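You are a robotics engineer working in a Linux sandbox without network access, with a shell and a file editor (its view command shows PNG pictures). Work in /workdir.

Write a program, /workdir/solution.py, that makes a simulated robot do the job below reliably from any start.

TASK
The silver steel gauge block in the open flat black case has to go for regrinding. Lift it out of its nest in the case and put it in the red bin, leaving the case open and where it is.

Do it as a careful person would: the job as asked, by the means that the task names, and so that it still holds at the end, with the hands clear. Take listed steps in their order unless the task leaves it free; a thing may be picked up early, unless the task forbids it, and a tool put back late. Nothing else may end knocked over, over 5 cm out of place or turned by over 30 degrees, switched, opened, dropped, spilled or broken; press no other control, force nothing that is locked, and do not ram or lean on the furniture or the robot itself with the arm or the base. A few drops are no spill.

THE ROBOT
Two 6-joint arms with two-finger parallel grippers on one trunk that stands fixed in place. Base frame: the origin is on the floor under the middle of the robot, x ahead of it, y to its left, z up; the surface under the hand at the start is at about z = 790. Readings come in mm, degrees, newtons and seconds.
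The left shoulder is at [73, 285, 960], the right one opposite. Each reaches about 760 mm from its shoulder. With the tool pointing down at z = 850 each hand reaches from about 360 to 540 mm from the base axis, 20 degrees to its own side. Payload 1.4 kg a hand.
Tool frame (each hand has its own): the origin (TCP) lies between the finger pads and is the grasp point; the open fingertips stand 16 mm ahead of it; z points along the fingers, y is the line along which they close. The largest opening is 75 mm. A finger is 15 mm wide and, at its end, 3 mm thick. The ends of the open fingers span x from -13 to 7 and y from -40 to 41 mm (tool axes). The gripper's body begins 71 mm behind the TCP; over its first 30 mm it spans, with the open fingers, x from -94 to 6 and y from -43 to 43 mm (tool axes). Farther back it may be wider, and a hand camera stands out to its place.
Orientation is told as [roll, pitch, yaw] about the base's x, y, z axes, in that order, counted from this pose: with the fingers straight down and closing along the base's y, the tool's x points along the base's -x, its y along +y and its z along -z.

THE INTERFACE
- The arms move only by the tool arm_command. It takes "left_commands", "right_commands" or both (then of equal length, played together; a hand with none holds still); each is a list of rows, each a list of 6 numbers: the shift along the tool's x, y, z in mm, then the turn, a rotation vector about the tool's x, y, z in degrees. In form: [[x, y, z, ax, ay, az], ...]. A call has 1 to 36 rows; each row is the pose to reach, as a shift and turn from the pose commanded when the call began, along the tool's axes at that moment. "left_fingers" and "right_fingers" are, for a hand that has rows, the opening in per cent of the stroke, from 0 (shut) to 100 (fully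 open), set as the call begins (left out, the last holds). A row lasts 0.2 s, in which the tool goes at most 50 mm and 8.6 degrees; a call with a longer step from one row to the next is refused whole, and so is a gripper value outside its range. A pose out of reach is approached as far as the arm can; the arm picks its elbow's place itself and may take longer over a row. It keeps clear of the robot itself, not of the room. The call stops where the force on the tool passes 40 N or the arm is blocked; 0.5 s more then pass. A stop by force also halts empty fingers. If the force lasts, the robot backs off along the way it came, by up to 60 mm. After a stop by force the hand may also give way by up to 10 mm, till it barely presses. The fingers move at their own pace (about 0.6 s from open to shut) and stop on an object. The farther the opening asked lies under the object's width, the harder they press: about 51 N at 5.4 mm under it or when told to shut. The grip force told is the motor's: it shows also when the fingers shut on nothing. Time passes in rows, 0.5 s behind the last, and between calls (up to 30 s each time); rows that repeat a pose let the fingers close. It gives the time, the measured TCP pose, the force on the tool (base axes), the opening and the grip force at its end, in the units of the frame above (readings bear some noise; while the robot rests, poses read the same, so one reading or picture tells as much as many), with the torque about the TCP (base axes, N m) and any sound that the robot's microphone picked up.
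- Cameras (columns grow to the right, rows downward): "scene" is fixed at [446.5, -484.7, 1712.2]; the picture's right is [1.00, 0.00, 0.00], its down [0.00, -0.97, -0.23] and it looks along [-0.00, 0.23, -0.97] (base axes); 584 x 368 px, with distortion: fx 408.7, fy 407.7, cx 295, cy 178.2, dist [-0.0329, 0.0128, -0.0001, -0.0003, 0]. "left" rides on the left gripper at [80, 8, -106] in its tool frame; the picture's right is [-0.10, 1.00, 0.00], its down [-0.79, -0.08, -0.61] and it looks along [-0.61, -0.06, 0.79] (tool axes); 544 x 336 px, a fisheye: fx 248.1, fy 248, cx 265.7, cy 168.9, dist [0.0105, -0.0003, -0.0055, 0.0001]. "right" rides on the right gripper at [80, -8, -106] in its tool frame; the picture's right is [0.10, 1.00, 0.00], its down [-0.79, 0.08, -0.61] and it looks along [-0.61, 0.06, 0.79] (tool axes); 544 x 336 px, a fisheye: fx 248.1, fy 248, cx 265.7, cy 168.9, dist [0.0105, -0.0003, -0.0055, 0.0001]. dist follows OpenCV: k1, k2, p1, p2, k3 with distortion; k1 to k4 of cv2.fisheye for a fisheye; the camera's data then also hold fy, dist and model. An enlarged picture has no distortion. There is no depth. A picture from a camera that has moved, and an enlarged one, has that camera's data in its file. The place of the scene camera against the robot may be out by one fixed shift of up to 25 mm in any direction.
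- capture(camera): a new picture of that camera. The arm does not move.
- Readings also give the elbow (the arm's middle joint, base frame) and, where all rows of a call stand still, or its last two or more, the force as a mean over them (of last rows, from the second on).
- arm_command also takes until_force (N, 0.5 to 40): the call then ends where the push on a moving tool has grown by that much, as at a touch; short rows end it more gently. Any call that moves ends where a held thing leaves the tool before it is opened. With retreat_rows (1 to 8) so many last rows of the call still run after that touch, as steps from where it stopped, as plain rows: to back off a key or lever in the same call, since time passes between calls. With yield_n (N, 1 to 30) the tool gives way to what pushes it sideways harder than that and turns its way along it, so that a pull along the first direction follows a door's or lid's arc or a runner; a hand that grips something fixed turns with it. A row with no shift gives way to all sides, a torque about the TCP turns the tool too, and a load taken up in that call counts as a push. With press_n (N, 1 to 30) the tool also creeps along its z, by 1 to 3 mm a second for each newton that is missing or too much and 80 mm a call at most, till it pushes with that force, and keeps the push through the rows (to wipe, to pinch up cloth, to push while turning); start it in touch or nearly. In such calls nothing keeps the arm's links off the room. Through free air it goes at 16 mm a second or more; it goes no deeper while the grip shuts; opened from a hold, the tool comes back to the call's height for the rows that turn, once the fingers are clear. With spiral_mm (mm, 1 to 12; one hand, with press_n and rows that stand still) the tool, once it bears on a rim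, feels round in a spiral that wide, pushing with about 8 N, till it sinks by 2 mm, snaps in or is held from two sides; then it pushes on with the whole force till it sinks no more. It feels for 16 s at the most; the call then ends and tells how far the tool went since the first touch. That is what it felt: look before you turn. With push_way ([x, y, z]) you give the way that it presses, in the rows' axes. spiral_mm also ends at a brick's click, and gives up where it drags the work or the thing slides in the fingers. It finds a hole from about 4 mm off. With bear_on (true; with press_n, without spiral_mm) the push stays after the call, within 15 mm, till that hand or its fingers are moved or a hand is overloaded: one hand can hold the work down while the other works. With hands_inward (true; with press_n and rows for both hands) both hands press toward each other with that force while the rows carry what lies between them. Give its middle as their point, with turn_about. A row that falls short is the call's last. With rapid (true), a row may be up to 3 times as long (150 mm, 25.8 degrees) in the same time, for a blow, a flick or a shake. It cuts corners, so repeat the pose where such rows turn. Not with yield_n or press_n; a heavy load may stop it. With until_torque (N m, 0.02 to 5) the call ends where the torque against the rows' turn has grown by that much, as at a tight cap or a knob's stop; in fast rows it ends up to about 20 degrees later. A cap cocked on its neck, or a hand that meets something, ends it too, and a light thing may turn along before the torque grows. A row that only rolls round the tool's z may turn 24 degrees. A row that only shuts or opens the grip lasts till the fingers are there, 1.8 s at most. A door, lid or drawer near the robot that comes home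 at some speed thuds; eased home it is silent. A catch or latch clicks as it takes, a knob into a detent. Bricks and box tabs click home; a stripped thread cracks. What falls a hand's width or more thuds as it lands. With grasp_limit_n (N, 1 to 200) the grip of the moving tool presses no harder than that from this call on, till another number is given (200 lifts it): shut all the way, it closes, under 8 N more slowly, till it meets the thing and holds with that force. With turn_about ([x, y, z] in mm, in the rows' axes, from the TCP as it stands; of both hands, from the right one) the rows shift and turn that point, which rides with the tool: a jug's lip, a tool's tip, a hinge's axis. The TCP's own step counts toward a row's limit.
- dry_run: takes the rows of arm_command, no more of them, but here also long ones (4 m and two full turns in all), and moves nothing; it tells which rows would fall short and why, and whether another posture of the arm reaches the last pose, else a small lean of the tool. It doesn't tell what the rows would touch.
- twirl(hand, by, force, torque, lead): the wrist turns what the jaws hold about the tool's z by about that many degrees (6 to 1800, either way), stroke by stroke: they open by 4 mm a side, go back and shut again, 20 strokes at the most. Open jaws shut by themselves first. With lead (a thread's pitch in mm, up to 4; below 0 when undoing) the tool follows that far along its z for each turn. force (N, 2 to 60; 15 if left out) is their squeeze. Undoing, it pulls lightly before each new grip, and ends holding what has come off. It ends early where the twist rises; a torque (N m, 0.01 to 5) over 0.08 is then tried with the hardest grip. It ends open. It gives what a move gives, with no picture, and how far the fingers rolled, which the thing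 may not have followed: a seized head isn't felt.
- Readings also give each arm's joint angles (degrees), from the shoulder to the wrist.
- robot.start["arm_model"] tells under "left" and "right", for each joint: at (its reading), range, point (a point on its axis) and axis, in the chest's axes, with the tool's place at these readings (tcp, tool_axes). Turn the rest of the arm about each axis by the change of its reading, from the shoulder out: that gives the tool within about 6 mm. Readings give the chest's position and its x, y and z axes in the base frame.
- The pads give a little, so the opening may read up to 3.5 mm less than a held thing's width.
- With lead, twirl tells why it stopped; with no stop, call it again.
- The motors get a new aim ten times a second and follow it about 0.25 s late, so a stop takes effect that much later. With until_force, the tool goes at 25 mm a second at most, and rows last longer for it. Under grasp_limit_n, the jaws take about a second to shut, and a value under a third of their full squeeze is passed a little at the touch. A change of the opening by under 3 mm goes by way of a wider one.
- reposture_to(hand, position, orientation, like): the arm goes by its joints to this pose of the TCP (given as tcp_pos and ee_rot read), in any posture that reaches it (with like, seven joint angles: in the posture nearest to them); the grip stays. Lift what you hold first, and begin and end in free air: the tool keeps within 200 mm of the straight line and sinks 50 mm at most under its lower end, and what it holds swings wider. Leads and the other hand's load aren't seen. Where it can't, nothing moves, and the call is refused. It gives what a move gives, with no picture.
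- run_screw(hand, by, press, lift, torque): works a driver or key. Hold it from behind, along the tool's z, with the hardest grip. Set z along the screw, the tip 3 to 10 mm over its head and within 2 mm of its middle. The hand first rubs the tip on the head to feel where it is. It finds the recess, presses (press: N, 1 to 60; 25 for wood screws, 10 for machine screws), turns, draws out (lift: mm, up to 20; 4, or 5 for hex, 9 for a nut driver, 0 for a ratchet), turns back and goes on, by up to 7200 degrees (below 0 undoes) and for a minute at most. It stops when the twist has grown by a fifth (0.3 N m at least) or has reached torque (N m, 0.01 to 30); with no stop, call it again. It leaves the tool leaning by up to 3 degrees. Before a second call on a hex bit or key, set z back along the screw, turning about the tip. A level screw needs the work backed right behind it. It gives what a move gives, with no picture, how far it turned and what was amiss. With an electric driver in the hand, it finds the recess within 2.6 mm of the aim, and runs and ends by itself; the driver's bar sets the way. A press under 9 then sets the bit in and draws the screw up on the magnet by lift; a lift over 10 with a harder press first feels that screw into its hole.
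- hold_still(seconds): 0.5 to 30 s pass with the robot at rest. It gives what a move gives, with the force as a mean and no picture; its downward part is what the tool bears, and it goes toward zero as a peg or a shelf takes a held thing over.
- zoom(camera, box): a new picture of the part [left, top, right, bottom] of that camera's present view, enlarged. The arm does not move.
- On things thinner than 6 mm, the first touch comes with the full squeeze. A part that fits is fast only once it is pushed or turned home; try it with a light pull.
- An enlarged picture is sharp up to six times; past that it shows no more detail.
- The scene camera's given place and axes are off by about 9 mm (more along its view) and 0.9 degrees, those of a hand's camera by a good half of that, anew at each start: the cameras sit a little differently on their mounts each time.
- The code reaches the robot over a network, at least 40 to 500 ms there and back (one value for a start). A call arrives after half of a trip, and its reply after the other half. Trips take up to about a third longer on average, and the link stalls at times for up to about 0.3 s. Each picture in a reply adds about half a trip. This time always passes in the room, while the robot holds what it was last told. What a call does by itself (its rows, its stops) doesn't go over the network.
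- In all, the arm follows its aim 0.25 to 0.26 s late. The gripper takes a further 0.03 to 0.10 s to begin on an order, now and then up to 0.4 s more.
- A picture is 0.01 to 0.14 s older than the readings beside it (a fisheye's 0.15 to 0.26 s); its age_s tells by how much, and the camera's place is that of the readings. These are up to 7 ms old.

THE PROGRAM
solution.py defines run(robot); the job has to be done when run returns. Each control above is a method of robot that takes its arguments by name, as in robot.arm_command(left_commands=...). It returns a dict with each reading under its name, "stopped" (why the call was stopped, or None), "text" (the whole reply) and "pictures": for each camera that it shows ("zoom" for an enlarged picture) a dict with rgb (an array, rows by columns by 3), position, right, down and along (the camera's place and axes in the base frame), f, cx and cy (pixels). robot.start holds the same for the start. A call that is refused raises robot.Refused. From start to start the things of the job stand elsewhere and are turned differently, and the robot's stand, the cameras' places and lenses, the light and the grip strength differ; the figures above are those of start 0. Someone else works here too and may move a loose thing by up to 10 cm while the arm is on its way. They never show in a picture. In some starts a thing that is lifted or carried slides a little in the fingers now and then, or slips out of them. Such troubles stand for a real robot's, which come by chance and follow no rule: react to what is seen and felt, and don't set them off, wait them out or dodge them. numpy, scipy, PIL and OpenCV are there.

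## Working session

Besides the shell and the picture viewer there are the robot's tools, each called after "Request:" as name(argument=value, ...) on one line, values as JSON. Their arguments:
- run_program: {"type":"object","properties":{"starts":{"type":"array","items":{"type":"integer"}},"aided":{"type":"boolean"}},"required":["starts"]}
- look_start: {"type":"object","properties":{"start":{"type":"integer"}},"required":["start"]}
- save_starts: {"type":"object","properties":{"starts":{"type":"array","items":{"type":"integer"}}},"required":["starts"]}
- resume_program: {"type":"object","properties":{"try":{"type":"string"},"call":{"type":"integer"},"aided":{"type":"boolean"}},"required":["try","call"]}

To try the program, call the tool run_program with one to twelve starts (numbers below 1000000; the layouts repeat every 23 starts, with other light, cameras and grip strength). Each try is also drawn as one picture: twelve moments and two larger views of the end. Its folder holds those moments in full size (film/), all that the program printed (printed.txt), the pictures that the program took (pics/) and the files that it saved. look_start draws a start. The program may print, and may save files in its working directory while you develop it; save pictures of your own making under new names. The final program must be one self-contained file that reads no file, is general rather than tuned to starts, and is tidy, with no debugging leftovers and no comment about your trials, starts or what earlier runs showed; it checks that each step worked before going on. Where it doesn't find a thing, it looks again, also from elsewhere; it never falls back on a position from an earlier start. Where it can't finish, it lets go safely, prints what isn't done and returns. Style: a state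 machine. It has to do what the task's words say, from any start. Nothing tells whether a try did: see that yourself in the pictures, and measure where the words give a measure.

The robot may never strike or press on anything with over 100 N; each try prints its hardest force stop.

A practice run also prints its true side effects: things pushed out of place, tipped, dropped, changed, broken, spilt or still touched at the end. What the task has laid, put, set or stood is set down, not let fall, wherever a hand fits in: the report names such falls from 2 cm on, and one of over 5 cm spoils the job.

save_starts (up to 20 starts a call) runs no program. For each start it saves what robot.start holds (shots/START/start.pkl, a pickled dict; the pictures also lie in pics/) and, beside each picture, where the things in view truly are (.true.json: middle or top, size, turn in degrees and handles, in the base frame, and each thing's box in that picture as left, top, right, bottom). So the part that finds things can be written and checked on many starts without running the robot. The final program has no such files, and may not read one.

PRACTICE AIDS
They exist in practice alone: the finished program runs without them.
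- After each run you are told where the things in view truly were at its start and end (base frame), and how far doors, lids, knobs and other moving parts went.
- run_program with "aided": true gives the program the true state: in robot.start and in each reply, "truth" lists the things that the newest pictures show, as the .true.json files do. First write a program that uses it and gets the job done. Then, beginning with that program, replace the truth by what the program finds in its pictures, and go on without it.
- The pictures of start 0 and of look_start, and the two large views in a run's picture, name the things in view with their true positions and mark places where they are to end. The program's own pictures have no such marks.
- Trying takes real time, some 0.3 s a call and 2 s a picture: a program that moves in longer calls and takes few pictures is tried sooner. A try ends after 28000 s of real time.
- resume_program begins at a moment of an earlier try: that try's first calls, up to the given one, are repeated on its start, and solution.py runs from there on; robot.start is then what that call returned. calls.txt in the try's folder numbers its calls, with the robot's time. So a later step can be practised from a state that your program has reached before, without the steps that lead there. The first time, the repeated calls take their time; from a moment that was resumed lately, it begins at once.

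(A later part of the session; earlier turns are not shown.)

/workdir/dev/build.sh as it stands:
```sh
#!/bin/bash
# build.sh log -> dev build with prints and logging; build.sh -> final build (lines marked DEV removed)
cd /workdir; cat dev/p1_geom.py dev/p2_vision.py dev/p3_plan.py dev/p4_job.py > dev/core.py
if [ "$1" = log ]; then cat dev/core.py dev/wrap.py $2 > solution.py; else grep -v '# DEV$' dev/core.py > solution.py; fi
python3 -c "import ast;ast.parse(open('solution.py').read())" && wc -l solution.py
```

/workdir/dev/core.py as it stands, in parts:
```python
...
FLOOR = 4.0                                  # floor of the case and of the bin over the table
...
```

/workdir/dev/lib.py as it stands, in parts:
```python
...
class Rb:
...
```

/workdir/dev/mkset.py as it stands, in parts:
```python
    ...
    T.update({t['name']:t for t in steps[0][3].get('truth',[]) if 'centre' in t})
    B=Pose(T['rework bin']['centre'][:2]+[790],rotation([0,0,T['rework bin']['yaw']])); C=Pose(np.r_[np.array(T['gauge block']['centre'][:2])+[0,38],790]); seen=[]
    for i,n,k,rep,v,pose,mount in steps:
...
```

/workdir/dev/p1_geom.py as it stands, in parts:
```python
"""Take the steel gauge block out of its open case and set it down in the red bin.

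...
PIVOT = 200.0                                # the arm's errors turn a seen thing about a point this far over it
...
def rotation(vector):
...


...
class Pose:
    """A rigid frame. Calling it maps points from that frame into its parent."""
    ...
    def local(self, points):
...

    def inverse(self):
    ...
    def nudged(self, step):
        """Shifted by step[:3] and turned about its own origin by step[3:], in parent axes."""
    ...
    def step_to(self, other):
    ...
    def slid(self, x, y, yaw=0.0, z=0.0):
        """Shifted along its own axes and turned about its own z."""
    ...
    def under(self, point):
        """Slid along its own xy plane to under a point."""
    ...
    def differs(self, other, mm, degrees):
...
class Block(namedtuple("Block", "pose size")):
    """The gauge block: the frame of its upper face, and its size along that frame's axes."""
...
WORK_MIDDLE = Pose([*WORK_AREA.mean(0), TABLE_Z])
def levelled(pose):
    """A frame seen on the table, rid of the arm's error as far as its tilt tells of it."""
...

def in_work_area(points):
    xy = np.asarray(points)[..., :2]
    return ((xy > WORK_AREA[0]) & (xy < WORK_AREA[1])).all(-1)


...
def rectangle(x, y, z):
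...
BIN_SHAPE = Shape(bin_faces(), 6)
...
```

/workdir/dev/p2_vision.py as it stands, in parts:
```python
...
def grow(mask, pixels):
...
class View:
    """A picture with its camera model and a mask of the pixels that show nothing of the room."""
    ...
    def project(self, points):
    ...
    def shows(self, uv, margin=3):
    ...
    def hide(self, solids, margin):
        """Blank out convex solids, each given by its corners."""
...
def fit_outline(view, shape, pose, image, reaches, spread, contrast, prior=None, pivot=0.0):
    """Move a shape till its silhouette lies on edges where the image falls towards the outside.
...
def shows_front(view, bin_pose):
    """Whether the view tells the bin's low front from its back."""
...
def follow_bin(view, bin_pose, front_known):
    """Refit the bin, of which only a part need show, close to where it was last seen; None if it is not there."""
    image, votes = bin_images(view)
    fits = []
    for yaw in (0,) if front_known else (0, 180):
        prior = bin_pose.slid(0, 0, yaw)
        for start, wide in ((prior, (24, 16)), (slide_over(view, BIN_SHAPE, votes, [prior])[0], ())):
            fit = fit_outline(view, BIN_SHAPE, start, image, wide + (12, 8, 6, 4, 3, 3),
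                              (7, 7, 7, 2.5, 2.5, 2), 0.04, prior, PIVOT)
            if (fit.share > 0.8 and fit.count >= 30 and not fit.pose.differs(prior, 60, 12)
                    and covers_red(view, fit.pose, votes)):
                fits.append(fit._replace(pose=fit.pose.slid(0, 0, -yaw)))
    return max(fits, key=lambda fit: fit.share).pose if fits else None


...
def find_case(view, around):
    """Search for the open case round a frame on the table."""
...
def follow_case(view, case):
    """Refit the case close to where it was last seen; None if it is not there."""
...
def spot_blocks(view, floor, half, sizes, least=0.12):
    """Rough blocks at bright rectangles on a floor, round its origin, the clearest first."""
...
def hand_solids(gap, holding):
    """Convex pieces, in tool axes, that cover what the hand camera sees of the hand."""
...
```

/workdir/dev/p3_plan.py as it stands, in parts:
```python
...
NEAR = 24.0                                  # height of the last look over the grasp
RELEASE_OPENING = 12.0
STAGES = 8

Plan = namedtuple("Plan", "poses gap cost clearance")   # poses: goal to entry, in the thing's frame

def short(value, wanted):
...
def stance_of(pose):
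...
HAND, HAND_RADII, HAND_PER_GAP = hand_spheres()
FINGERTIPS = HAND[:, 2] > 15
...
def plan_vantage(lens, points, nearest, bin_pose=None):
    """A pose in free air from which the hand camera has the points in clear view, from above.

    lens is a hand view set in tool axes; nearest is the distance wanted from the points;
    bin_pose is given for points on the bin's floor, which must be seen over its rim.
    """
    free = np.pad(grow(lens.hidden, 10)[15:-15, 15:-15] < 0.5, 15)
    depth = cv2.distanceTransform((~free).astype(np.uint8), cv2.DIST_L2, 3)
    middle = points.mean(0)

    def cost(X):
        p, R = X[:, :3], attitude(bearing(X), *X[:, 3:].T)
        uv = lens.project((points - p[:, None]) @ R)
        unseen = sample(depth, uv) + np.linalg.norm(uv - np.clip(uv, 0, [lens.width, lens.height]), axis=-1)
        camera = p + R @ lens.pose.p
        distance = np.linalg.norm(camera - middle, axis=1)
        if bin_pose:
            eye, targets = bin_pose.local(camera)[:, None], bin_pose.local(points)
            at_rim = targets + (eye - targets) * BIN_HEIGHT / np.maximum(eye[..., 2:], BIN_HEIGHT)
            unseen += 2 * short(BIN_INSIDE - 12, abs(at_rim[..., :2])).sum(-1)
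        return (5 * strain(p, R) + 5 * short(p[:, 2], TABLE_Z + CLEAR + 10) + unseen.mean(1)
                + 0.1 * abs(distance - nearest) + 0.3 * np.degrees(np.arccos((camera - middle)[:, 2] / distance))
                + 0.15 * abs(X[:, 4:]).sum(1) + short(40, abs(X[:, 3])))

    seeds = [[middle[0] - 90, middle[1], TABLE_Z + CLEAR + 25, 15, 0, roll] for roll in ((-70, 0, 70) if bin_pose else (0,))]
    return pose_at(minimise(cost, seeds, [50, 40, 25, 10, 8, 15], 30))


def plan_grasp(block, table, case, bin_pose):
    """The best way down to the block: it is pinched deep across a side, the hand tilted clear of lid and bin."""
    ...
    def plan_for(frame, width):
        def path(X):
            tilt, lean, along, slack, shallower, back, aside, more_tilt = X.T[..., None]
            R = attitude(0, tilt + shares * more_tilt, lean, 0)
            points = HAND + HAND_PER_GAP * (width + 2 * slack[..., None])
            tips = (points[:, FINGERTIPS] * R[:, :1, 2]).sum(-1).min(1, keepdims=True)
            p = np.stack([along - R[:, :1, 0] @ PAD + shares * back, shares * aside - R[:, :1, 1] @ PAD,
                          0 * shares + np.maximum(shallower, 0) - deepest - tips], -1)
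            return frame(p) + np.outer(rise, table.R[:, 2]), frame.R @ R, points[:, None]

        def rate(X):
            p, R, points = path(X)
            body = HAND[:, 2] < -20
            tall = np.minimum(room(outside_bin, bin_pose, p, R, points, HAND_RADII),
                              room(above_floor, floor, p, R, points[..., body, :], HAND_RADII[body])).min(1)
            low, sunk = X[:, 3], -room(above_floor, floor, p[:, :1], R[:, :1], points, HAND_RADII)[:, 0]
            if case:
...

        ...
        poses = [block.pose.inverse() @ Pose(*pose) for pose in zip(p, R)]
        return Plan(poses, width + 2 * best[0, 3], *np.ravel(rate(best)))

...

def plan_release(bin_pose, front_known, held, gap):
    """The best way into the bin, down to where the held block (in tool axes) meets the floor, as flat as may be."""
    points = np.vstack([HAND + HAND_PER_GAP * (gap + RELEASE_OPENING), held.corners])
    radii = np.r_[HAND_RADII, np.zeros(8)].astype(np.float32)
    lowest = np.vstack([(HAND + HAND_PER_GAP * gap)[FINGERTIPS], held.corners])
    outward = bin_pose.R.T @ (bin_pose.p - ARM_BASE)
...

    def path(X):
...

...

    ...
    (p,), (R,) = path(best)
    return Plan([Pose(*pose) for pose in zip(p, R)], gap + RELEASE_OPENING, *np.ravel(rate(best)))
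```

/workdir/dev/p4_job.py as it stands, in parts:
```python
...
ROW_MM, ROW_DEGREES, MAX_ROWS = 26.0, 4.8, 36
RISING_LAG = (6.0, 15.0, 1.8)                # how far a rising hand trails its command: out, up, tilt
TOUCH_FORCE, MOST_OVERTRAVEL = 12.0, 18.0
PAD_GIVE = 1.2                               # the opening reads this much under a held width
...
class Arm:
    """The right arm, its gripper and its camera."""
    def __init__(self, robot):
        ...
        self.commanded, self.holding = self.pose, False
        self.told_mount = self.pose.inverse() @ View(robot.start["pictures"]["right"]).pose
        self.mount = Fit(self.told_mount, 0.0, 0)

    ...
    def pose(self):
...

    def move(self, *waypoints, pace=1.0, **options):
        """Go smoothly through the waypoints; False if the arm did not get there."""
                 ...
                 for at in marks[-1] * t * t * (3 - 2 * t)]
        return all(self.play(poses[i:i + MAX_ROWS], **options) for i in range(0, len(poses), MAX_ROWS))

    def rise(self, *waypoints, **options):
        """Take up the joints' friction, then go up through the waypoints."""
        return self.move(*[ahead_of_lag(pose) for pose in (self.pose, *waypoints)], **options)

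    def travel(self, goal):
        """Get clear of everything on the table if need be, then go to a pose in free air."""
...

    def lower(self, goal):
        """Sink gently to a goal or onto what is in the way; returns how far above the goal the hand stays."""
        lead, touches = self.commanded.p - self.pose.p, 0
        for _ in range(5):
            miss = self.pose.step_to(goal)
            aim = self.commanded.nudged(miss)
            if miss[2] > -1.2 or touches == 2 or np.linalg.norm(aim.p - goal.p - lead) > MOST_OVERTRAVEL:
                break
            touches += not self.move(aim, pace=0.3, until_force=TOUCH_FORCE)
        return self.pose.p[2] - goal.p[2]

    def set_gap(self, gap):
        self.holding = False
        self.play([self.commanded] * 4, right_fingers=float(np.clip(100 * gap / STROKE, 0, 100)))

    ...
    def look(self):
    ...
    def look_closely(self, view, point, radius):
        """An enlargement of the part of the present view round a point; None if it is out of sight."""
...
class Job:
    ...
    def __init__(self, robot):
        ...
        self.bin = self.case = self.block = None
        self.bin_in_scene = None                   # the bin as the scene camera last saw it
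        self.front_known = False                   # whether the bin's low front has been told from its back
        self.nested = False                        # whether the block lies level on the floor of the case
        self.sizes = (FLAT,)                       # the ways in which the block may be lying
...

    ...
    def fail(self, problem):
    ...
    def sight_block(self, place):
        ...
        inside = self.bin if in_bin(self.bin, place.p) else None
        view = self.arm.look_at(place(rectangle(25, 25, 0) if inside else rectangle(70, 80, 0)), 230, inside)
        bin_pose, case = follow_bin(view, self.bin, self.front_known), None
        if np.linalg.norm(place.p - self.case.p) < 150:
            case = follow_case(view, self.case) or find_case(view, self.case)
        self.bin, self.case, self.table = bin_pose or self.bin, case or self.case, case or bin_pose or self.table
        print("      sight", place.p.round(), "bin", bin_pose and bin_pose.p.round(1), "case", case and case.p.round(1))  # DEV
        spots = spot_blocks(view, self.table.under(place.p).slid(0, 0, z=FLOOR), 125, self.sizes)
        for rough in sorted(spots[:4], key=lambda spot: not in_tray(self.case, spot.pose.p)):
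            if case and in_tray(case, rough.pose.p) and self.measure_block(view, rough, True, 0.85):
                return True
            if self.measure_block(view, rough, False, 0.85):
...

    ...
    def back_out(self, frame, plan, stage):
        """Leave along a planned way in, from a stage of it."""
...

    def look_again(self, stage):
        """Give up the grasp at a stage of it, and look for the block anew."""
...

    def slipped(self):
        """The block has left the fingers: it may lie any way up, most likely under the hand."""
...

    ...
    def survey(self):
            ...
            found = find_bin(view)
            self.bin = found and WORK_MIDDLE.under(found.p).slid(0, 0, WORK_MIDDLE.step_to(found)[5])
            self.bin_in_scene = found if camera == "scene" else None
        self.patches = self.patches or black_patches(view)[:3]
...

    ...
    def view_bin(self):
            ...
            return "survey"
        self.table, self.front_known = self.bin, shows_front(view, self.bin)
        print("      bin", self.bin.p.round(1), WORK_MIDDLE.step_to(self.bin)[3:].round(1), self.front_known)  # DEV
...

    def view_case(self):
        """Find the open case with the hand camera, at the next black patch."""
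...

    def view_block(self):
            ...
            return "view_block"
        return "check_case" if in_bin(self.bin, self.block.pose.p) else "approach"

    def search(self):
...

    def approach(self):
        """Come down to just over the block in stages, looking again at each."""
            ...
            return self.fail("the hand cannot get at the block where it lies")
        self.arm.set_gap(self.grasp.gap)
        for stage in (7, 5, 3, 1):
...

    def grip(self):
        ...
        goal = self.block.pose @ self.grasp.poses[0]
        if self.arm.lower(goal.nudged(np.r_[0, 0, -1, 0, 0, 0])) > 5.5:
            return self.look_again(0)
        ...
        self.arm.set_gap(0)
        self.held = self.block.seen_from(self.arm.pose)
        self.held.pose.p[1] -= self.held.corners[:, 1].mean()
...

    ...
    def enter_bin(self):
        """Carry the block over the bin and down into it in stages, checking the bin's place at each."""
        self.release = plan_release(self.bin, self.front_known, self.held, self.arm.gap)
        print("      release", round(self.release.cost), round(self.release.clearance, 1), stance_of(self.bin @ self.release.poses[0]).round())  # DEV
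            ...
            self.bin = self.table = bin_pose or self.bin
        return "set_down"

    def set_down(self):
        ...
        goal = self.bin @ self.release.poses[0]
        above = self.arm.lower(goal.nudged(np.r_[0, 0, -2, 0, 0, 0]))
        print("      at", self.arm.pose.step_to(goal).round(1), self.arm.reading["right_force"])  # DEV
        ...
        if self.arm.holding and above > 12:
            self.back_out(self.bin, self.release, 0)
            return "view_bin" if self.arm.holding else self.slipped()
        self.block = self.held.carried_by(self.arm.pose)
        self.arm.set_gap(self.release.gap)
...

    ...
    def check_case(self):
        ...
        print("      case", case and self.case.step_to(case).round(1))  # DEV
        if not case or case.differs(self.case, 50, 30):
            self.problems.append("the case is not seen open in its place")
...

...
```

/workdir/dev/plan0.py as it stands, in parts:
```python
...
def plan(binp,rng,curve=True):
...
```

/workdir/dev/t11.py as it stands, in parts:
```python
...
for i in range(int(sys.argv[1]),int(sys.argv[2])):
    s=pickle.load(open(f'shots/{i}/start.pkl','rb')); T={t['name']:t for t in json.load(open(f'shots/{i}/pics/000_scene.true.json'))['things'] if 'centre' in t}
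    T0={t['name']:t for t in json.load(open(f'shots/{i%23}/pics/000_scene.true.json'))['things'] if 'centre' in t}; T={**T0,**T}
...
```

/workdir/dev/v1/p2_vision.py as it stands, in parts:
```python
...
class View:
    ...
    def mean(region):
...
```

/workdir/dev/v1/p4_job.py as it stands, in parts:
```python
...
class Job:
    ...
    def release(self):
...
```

View /tmp/a.png

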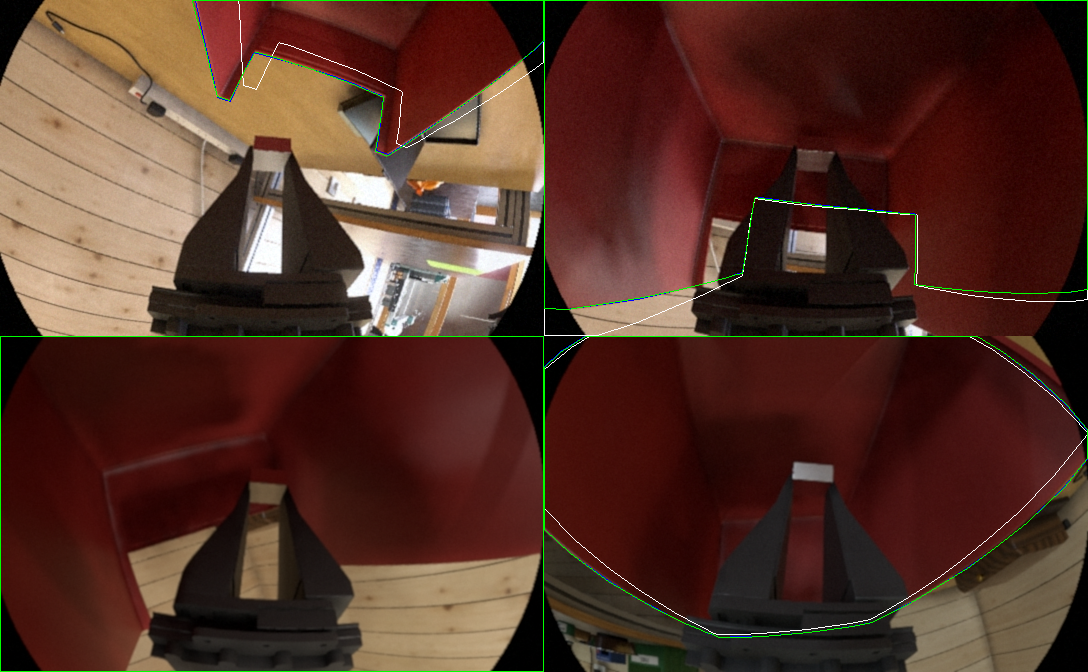

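```bash
cd /workdir && python3 - <<'E'
import re
def sub(p,pairs):
    s=open(p).read()
    for a,b in pairs:
        assert s.count(a)==1,(s.count(a),a)
        s=s.replace(a,b)
    open(p,'w').write(s)
sub('dev/p2_vision.py',[('''            fit = fit_outline(view, BIN_SHAPE, start, image, wide + (12, 8, 6, 4, 3, 3),
                              (7, 7, 7, 2.5, 2.5, 2), 0.04, prior, PIVOT)
            if (fit.share > 0.8 and''','''            fit = fit_outline(view, BIN_SHAPE, start, image, wide + (12, 8, 6, 4), spread, 0.04, prior, PIVOT)
            fit = fit_outline(view, BIN_SHAPE, fit.pose, image, (8, 6, 4, 3, 3), spread, 0.04, None, PIVOT)
            if (fit.share > 0.75 and'''),
('''    fits = []
    for yaw''','''    fits, spread = [], (7, 7, 7, 2.5, 2.5, 2)
    for yaw''')])
sub('dev/p3_plan.py',[('''grow(lens.hidden, 10)[15:-15, 15:-15] < 0.5, 15)''','''grow(lens.hidden, 10)[35:-35, 35:-35] < 0.5, 35)'''),
('''+ unseen.mean(1)''','''+ 2 * unseen.mean(1)'''),
('''unseen += 2 * short(''','''unseen += short(''')])
sub('dev/p1_geom.py',[('''def in_work_area(points):''','''def seen_beside(pose, other):
    """Where a frame on the table would have been seen in the same picture as another."""
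    return other @ levelled(other).inverse() @ levelled(pose)


def in_work_area(points):''')])
s=open('dev/p4_job.py').read()
def between(a,b,new):
    global s
    i=s.index(a); j=s.index(b,i); s=s[:i]+new+s[j:]
s=s.replace('TOUCH_FORCE, MOST_OVERTRAVEL = 12.0, 18.0','MOST_OVERTRAVEL = 18.0                       # the soft arm presses with about a newton per mm of it')
between('    def lower(self','    def set_gap','''    def lower(self, goal):
        """Sink gently to a goal or onto what is in the way, then ease off; returns the height left over it."""
        lead = self.commanded.p - self.pose.p
        for _ in range(4):
            miss = self.pose.step_to(goal)
            aim = self.commanded.nudged(miss)
            if miss[2] > -1.2 or np.linalg.norm(aim.p - goal.p - lead) > MOST_OVERTRAVEL:
                break
            if not self.move(aim, pace=0.35) or self.pose.step_to(goal)[2] < 0.7 * miss[2]:
                break
        self.move(self.pose)
        return self.pose.p[2] - goal.p[2]

''')
s=s.replace('''        self.bin_in_scene = None                   # the bin as the scene camera last saw it
''','''        self.bin_in_scene = None                   # the bin as the scene camera last saw it
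        self.bin_from_above = None                 # and as the hand camera saw it from over it
''')
s=s.replace('''            self.bin = found and WORK_MIDDLE.under(found.p).slid(0, 0, WORK_MIDDLE.step_to(found)[5])
''','''            self.bin = found and levelled(found)
''')
between('        bin_pose, case = follow_bin(view','        print("      sight"','''        case = follow_case(view, self.case)
        if not case and np.linalg.norm(place.p - self.case.p) < 100:
            case = find_case(view, self.case)
        bin_pose = follow_bin(view, seen_beside(self.bin, case) if case else self.bin, self.front_known)
        self.table = (bin_pose if inside else case) or bin_pose or case or self.table
        self.bin, self.case = bin_pose or seen_beside(self.bin, self.table), case or seen_beside(self.case, self.table)
''')
s=s.replace('''    def look_again(self, stage):''','''    def can_release(self):
        """Plan the way into the bin for the block as it is or will be held."""
        self.release = plan_release(self.bin_from_above, self.front_known, self.held, self.grasp.width)
        print("      release", round(self.release.cost), round(self.release.clearance, 1), stance_of(self.bin_from_above @ self.release.poses[0]).round())  # DEV
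        return self.release.clearance > 4

    def look_again(self, stage):''')
between('        self.table, self.front_known = self.bin','    def view_case','''        self.table = self.bin_from_above = self.bin
        self.front_known = shows_front(view, self.bin)
        print("      bin", self.bin.p.round(1), WORK_MIDDLE.step_to(self.bin)[3:].round(1), self.front_known)  # DEV
        if np.linalg.norm(levelled(self.bin).p - levelled(aimed_at).p) > 70:
            return "view_bin"
        if loaded:
            return "enter_bin" if self.can_release() else self.fail("the hand cannot reach the floor of the bin")
        return "view_block" if self.case else "view_case"

''')
s=s.replace('''self.block.pose.p) else "approach"
''','''self.block.pose.p) else "plan"
''')
between('    def approach(self','        self.arm.set_gap(self.grasp.gap)','''    def plan(self):
        """Choose how to take the block and how to put it down, before touching anything."""
        self.grasp = plan_grasp(self.block, self.table, self.case, self.bin)
        self.held = Block(self.grasp.poses[0].inverse(), self.block.size)
        print("      grasp", round(self.grasp.cost), round(self.grasp.clearance, 1), round(self.grasp.gap), stance_of(self.block.pose @ self.grasp.poses[0]).round())  # DEV
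        if self.grasp.clearance < 0:
            return self.fail("the hand cannot get at the block where it lies")
        return "approach" if self.can_release() else self.fail("the hand cannot reach the floor of the bin")

    def approach(self):
        """Come down to just over the block in stages, looking again at each."""
''')
s=s.replace('''goal.nudged(np.r_[0, 0, -1, 0, 0, 0])) > 5.5''','''goal.nudged(np.r_[0, 0, 0.5, 0, 0, 0])) > 4''')
between('        self.held = self.block.seen_from','            self.arm.set_gap(self.grasp.gap)','''        print("      gap", self.arm.gap, self.grasp.width)  # DEV
        if abs(self.arm.gap + PAD_GIVE - self.grasp.width) > 3:
''')
between('        self.release = plan_release(self.bin, self.front','        return "set_down"','''        self.bin = self.bin_from_above
        for stage in (7, 5, 3):
            goal = self.bin @ self.release.poses[stage]
            arrived = self.arm.travel(goal) if stage == 7 else self.arm.move(goal)
            seen = arrived and self.arm.holding and follow_bin(self.arm.look(), self.bin, self.front_known)
            print("      bin", seen and self.bin.step_to(seen).round(1), "off", goal.step_to(self.arm.pose).round(1))  # DEV
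            if seen and (stage == 7 or not seen.differs(self.bin, 15, 4)):
                self.bin = self.table = seen
            elif stage > 3 or not arrived or not self.arm.holding:
                return self.leave_bin(stage)
''')
s=s.replace('''    def slipped(self):''','''    def leave_bin(self, stage):
        """Give up the way into the bin at a stage of it."""
        if stage < STAGES - 1:
            self.back_out(self.bin, self.release, stage)
        return "view_bin" if self.arm.holding else self.slipped()

    def slipped(self):''')
s=s.replace('''            self.back_out(self.bin, self.release, 0)
            return "view_bin" if self.arm.holding else self.slipped()
''','''            return self.leave_bin(0)
''')
s=s.replace('goal.nudged(np.r_[0, 0, -2, 0, 0, 0]))','goal.nudged(np.r_[0, 0, -3, 0, 0, 0]))')
s=s.replace(", until_force=TOUCH_FORCE)",")")
s=s.replace('''        if not case or case.differs(self.case, 50, 30):''','''        if not case or levelled(case).differs(levelled(self.case), 50, 30):''')
s=s.replace("def move(self, *waypoints, pace=1.0, **options):","def move(self, *waypoints, pace=1.0):").replace("poses[i:i + MAX_ROWS], **options)","poses[i:i + MAX_ROWS])").replace("def rise(self, *waypoints, **options):","def rise(self, *waypoints, pace=1.0):").replace("(self.pose, *waypoints)], **options)","(self.pose, *waypoints)], pace=pace)")
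open('dev/p4_job.py','w').write(s)
sub('dev/p3_plan.py',[('"poses gap cost clearance")   # poses: goal to entry, in the thing\'s frame','"poses width gap cost clearance")   # poses: goal to entry, in the thing\'s frame'),
('Plan(poses, width + 2','Plan(poses, width, width + 2'),
('def plan_release(bin_pose, front_known, held, gap):','def plan_release(bin_pose, front_known, held, width):'),
('HAND_PER_GAP * (gap + RELEASE_OPENING), held','HAND_PER_GAP * (width + RELEASE_OPENING), held'),
('(HAND + HAND_PER_GAP * gap)[FINGERTIPS]','(HAND + HAND_PER_GAP * width)[FINGERTIPS]'),
('zip(p, R)], gap + RELEASE_OPENING,','zip(p, R)], width, width + RELEASE_OPENING,'),
('RELEASE_OPENING = 12.0','RELEASE_OPENING = 11.0')])
E
dev/build.sh log; cat > dev/t17.py <<'E'
from lib import *
for i in range(23):
    s=pickle.load(open(f'shots/{i}/start.pkl','rb')); T={t['name']:t for t in json.load(open(f'shots/{i}/pics/000_scene.true.json'))['things'] if 'centre' in t}
    b=T['gauge block']['centre']; case=Pose([b[0],b[1]+38,790]); B=Pose(T['rework bin']['centre'][:2]+[790],rotation([0,0,T['rework bin']['yaw']]))
    r=Rb(); r.start=s; a=Arm(r); lens=View(s['pictures']['right']); lens.pose=a.told_mount; lens.hide(hand_solids(75,False),6); out=[]
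    for pts,near,bp in ((B(BIN_SHAPE.corners),280,None),(case(rectangle(70,80,0)),230,None),(B(rectangle(25,25,0)),230,B)):
        p=plan_vantage(lens,pts,near,bp); uv=lens.project(p.local(pts)); cam=p(lens.pose.p); m=pts.mean(0)
        out.append('%s vis %.2f vmin %3.0f ang %2.0f d %3.0f'%(stance_of(p).round(),lens.shows(uv).mean(),uv[:,1].min(),np.degrees(np.arccos((cam-m)[2]/np.linalg.norm(cam-m))),np.linalg.norm(cam-m)))
    print(i,' | '.join(out).replace('. ',' '))
E
python3 dev/t17.py
```

```text
1265 solution.py
0 [ 456 -489 1007   13  -12  -36.] vis 1.00 vmin  35 ang 26 d 280 | [ 464 -110  976   11    0    0.] vis 1.00 vmin  35 ang 34 d 335 | [ 464 -458  975    9    0    0.] vis 1.00 vmin  36 ang 22 d 302
1 [ 543 -413  976   21   -0   -0.] vis 1.00 vmin  35 ang 46 d 280 | [ 501 -122  975   17   -0    0.] vis 1.00 vmin  35 ang 39 d 341 | [ 694 -306  975   40   -1  -93.] vis 1.00 vmin  36 ang  2 d 276
2 [ 460 -467  999   12  -11  -23.] vis 1.00 vmin  35 ang 31 d 280 | [ 504 -151  976   15    0    0.] vis 1.00 vmin  36 ang 37 d 336 | [ 496 -419  975   11   -0   -0.] vis 1.00 vmin  35 ang 25 d 303
3 [ 503 -373  989   13   -4  -18.] vis 1.00 vmin  35 ang 36 d 280 | [ 504 -125  975   17   -0    0.] vis 1.00 vmin  35 ang 39 d 341 | [ 651 -324  975   40  -20  -64.] vis 1.00 vmin  35 ang  5 d 266
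4 [ 331 -336 1043    9   -3   -2.] vis 1.00 vmin  33 ang 38 d 360 | [ 465 -111  975   11    0    0.] vis 1.00 vmin  35 ang 34 d 334 | [ 448 -357  975    4    0   -0.] vis 1.00 vmin  35 ang 16 d 298
5 [ 577 -364  975   26   -2   -8.] vis 1.00 vmin  34 ang 49 d 282 | [ 504 -127  976   17   -0    0.] vis 1.00 vmin  35 ang 39 d 341 | [ 695 -242  975   40    0  -97.] vis 1.00 vmin  36 ang  4 d 279
6 [ 539 -430  976   21   -1   -0.] vis 1.00 vmin  35 ang 46 d 280 | [ 500 -119  976   17    0    0.] vis 1.00 vmin  35 ang 39 d 341 | [ 692 -335  975   40   -1  -92.] vis 1.00 vmin  36 ang  2 d 276
7 [ 433 -496  989    9   -0    0.] vis 1.00 vmin  35 ang 35 d 280 | [ 503 -149  975   15    0    0.] vis 1.00 vmin  35 ang 37 d 336 | [ 600 -482  975   37  -25  -58.] vis 1.00 vmin  35 ang  4 d 265
8 [ 487 -311 1015   13   17   44.] vis 1.00 vmin  35 ang 21 d 280 | [ 465 -111  976   11    0    0.] vis 1.00 vmin  35 ang 34 d 334 | [ 477 -341  975    7    0   -0.] vis 1.00 vmin  35 ang 21 d 301
9 [ 479 -477  984   13   -1   -0.] vis 1.00 vmin  35 ang 39 d 280 | [ 505 -128  976   17   -0    0.] vis 1.00 vmin  35 ang 39 d 340 | [ 652 -436  975   40  -12  -74.] vis 1.00 vmin  35 ang  3 d 269
10 [ 381 -468  983    2   -0    9.] vis 1.00 vmin  35 ang 33 d 280 | [ 465 -110  975   11    0    0.] vis 1.00 vmin  35 ang 34 d 334 | [ 450 -417  975    6    0   -0.] vis 1.00 vmin  36 ang 19 d 300
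11 [ 509 -277 1014   15   15   49.] vis 1.00 vmin  35 ang 22 d 280 | [ 502 -123  976   17   -0    0.] vis 1.00 vmin  35 ang 39 d 341 | [ 490 -314  975    8   -0    0.] vis 1.00 vmin  35 ang 22 d 301
12 [ 528 -262  994   16   11   37.] vis 1.00 vmin  35 ang 35 d 280 | [ 465 -111  975   11    0    0.] vis 1.00 vmin  35 ang 34 d 334 | [ 528 -346  975   15   -0   -0.] vis 1.00 vmin  36 ang 29 d 305
13 [ 445 -380  998    7   10   26.] vis 1.00 vmin  35 ang 29 d 280 | [ 466 -112  976   11    0    0.] vis 1.00 vmin  35 ang 34 d 334 | [ 451 -439  975    7   -0   -0.] vis 1.00 vmin  35 ang 20 d 301
14 [ 453 -401  994    8   -5   -8.] vis 1.00 vmin  35 ang 33 d 280 | [ 469 -146  975    9    0    0.] vis 1.00 vmin  36 ang 33 d 330 | [ 499 -317  975   10    1    9.] vis 1.00 vmin  35 ang 24 d 303
15 [ 486 -410  996   13  -10  -21.] vis 1.00 vmin  35 ang 33 d 280 | [ 504 -126  975   17   -0    0.] vis 1.00 vmin  35 ang 39 d 341 | [ 516 -332  975   12    0    0.] vis 1.00 vmin  36 ang 27 d 306
16 [ 401 -362 1033   10    0    1.] vis 1.00 vmin  24 ang 36 d 334 | [ 503 -150  976   15    0    0.] vis 1.00 vmin  36 ang 37 d 337 | [ 495 -362  975   10   -0    0.] vis 1.00 vmin  35 ang 22 d 299
17 [ 381 -360 1033    9    0    0.] vis 1.00 vmin  16 ang 38 d 345 | [ 466 -112  975   11   -0    0.] vis 1.00 vmin  36 ang 34 d 333 | [ 476 -336  975    7   -0    0.] vis 1.00 vmin  36 ang 20 d 300
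18 [ 426 -338 1041   13    0   -0.] vis 1.00 vmin  20 ang 40 d 359 | [ 536 -134  975   23   -0    0.] vis 1.00 vmin  35 ang 43 d 350 | [ 518 -399  975   15    0   -0.] vis 1.00 vmin  35 ang 28 d 304
19 [ 413 -375  976    0   -0   24.] vis 1.00 vmin  35 ang 35 d 280 | [ 504 -125  975   17   -0    0.] vis 1.00 vmin  36 ang 39 d 340 | [ 493 -302  975    9    0    0.] vis 1.00 vmin  35 ang 22 d 301
20 [ 532 -313 1006   20   -0  -16.] vis 1.00 vmin  33 ang 47 d 333 | [ 466 -112  975   11   -0    0.] vis 1.00 vmin  35 ang 34 d 333 | [ 693 -230  975   40    0  -95.] vis 1.00 vmin  36 ang  7 d 279
21 [ 445 -402 1030   13    0    0.] vis 1.00 vmin  21 ang 40 d 344 | [ 468 -146  975    9    0    0.] vis 1.00 vmin  35 ang 33 d 330 | [ 534 -382  975   18    0    0.] vis 1.00 vmin  35 ang 30 d 305
22 [ 408 -390 1034   11   -0    0.] vis 1.00 vmin  31 ang 37 d 340 | [ 468 -147  975    9    0    0.] vis 1.00 vmin  35 ang 33 d 330 | [ 505 -405  975   12   -0   -0.] vis 1.00 vmin  35 ang 24 d 299
```

```bash
cd /workdir && cat > dev/ed.py <<'E'
def sub(p,pairs):
    p='/workdir/dev/'+p; s=open(p).read()
    for a,b in pairs:
        assert s.count(a)==1,(s.count(a),a)
        s=s.replace(a,b)
    open(p,'w').write(s)
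def between(p,a,b,new):
    p='/workdir/dev/'+p; s=open(p).read(); assert s.count(a)==1,(s.count(a),a); i=s.index(a); j=s.index(b,i); open(p,'w').write(s[:i]+new+s[j:])
E
cd dev && python3 - <<'E'
from ed import *
sub('p4_job.py',[('rectangle(70, 80, 0)), 230','rectangle(40, 60, 0)), 230'),
('''        spots = spot_blocks(view, self.table.under(place.p).slid(0, 0, z=FLOOR), 125, self.sizes)
''','''        floor = self.table.under(place.p).slid(0, 0, z=FLOOR)
        spots = spot_blocks(self.arm.look_closely(view, floor.p, 120) or view, floor, 120, self.sizes)
''')])
E
cd .. && dev/build.sh log
```

```text
1266 solution.py
```

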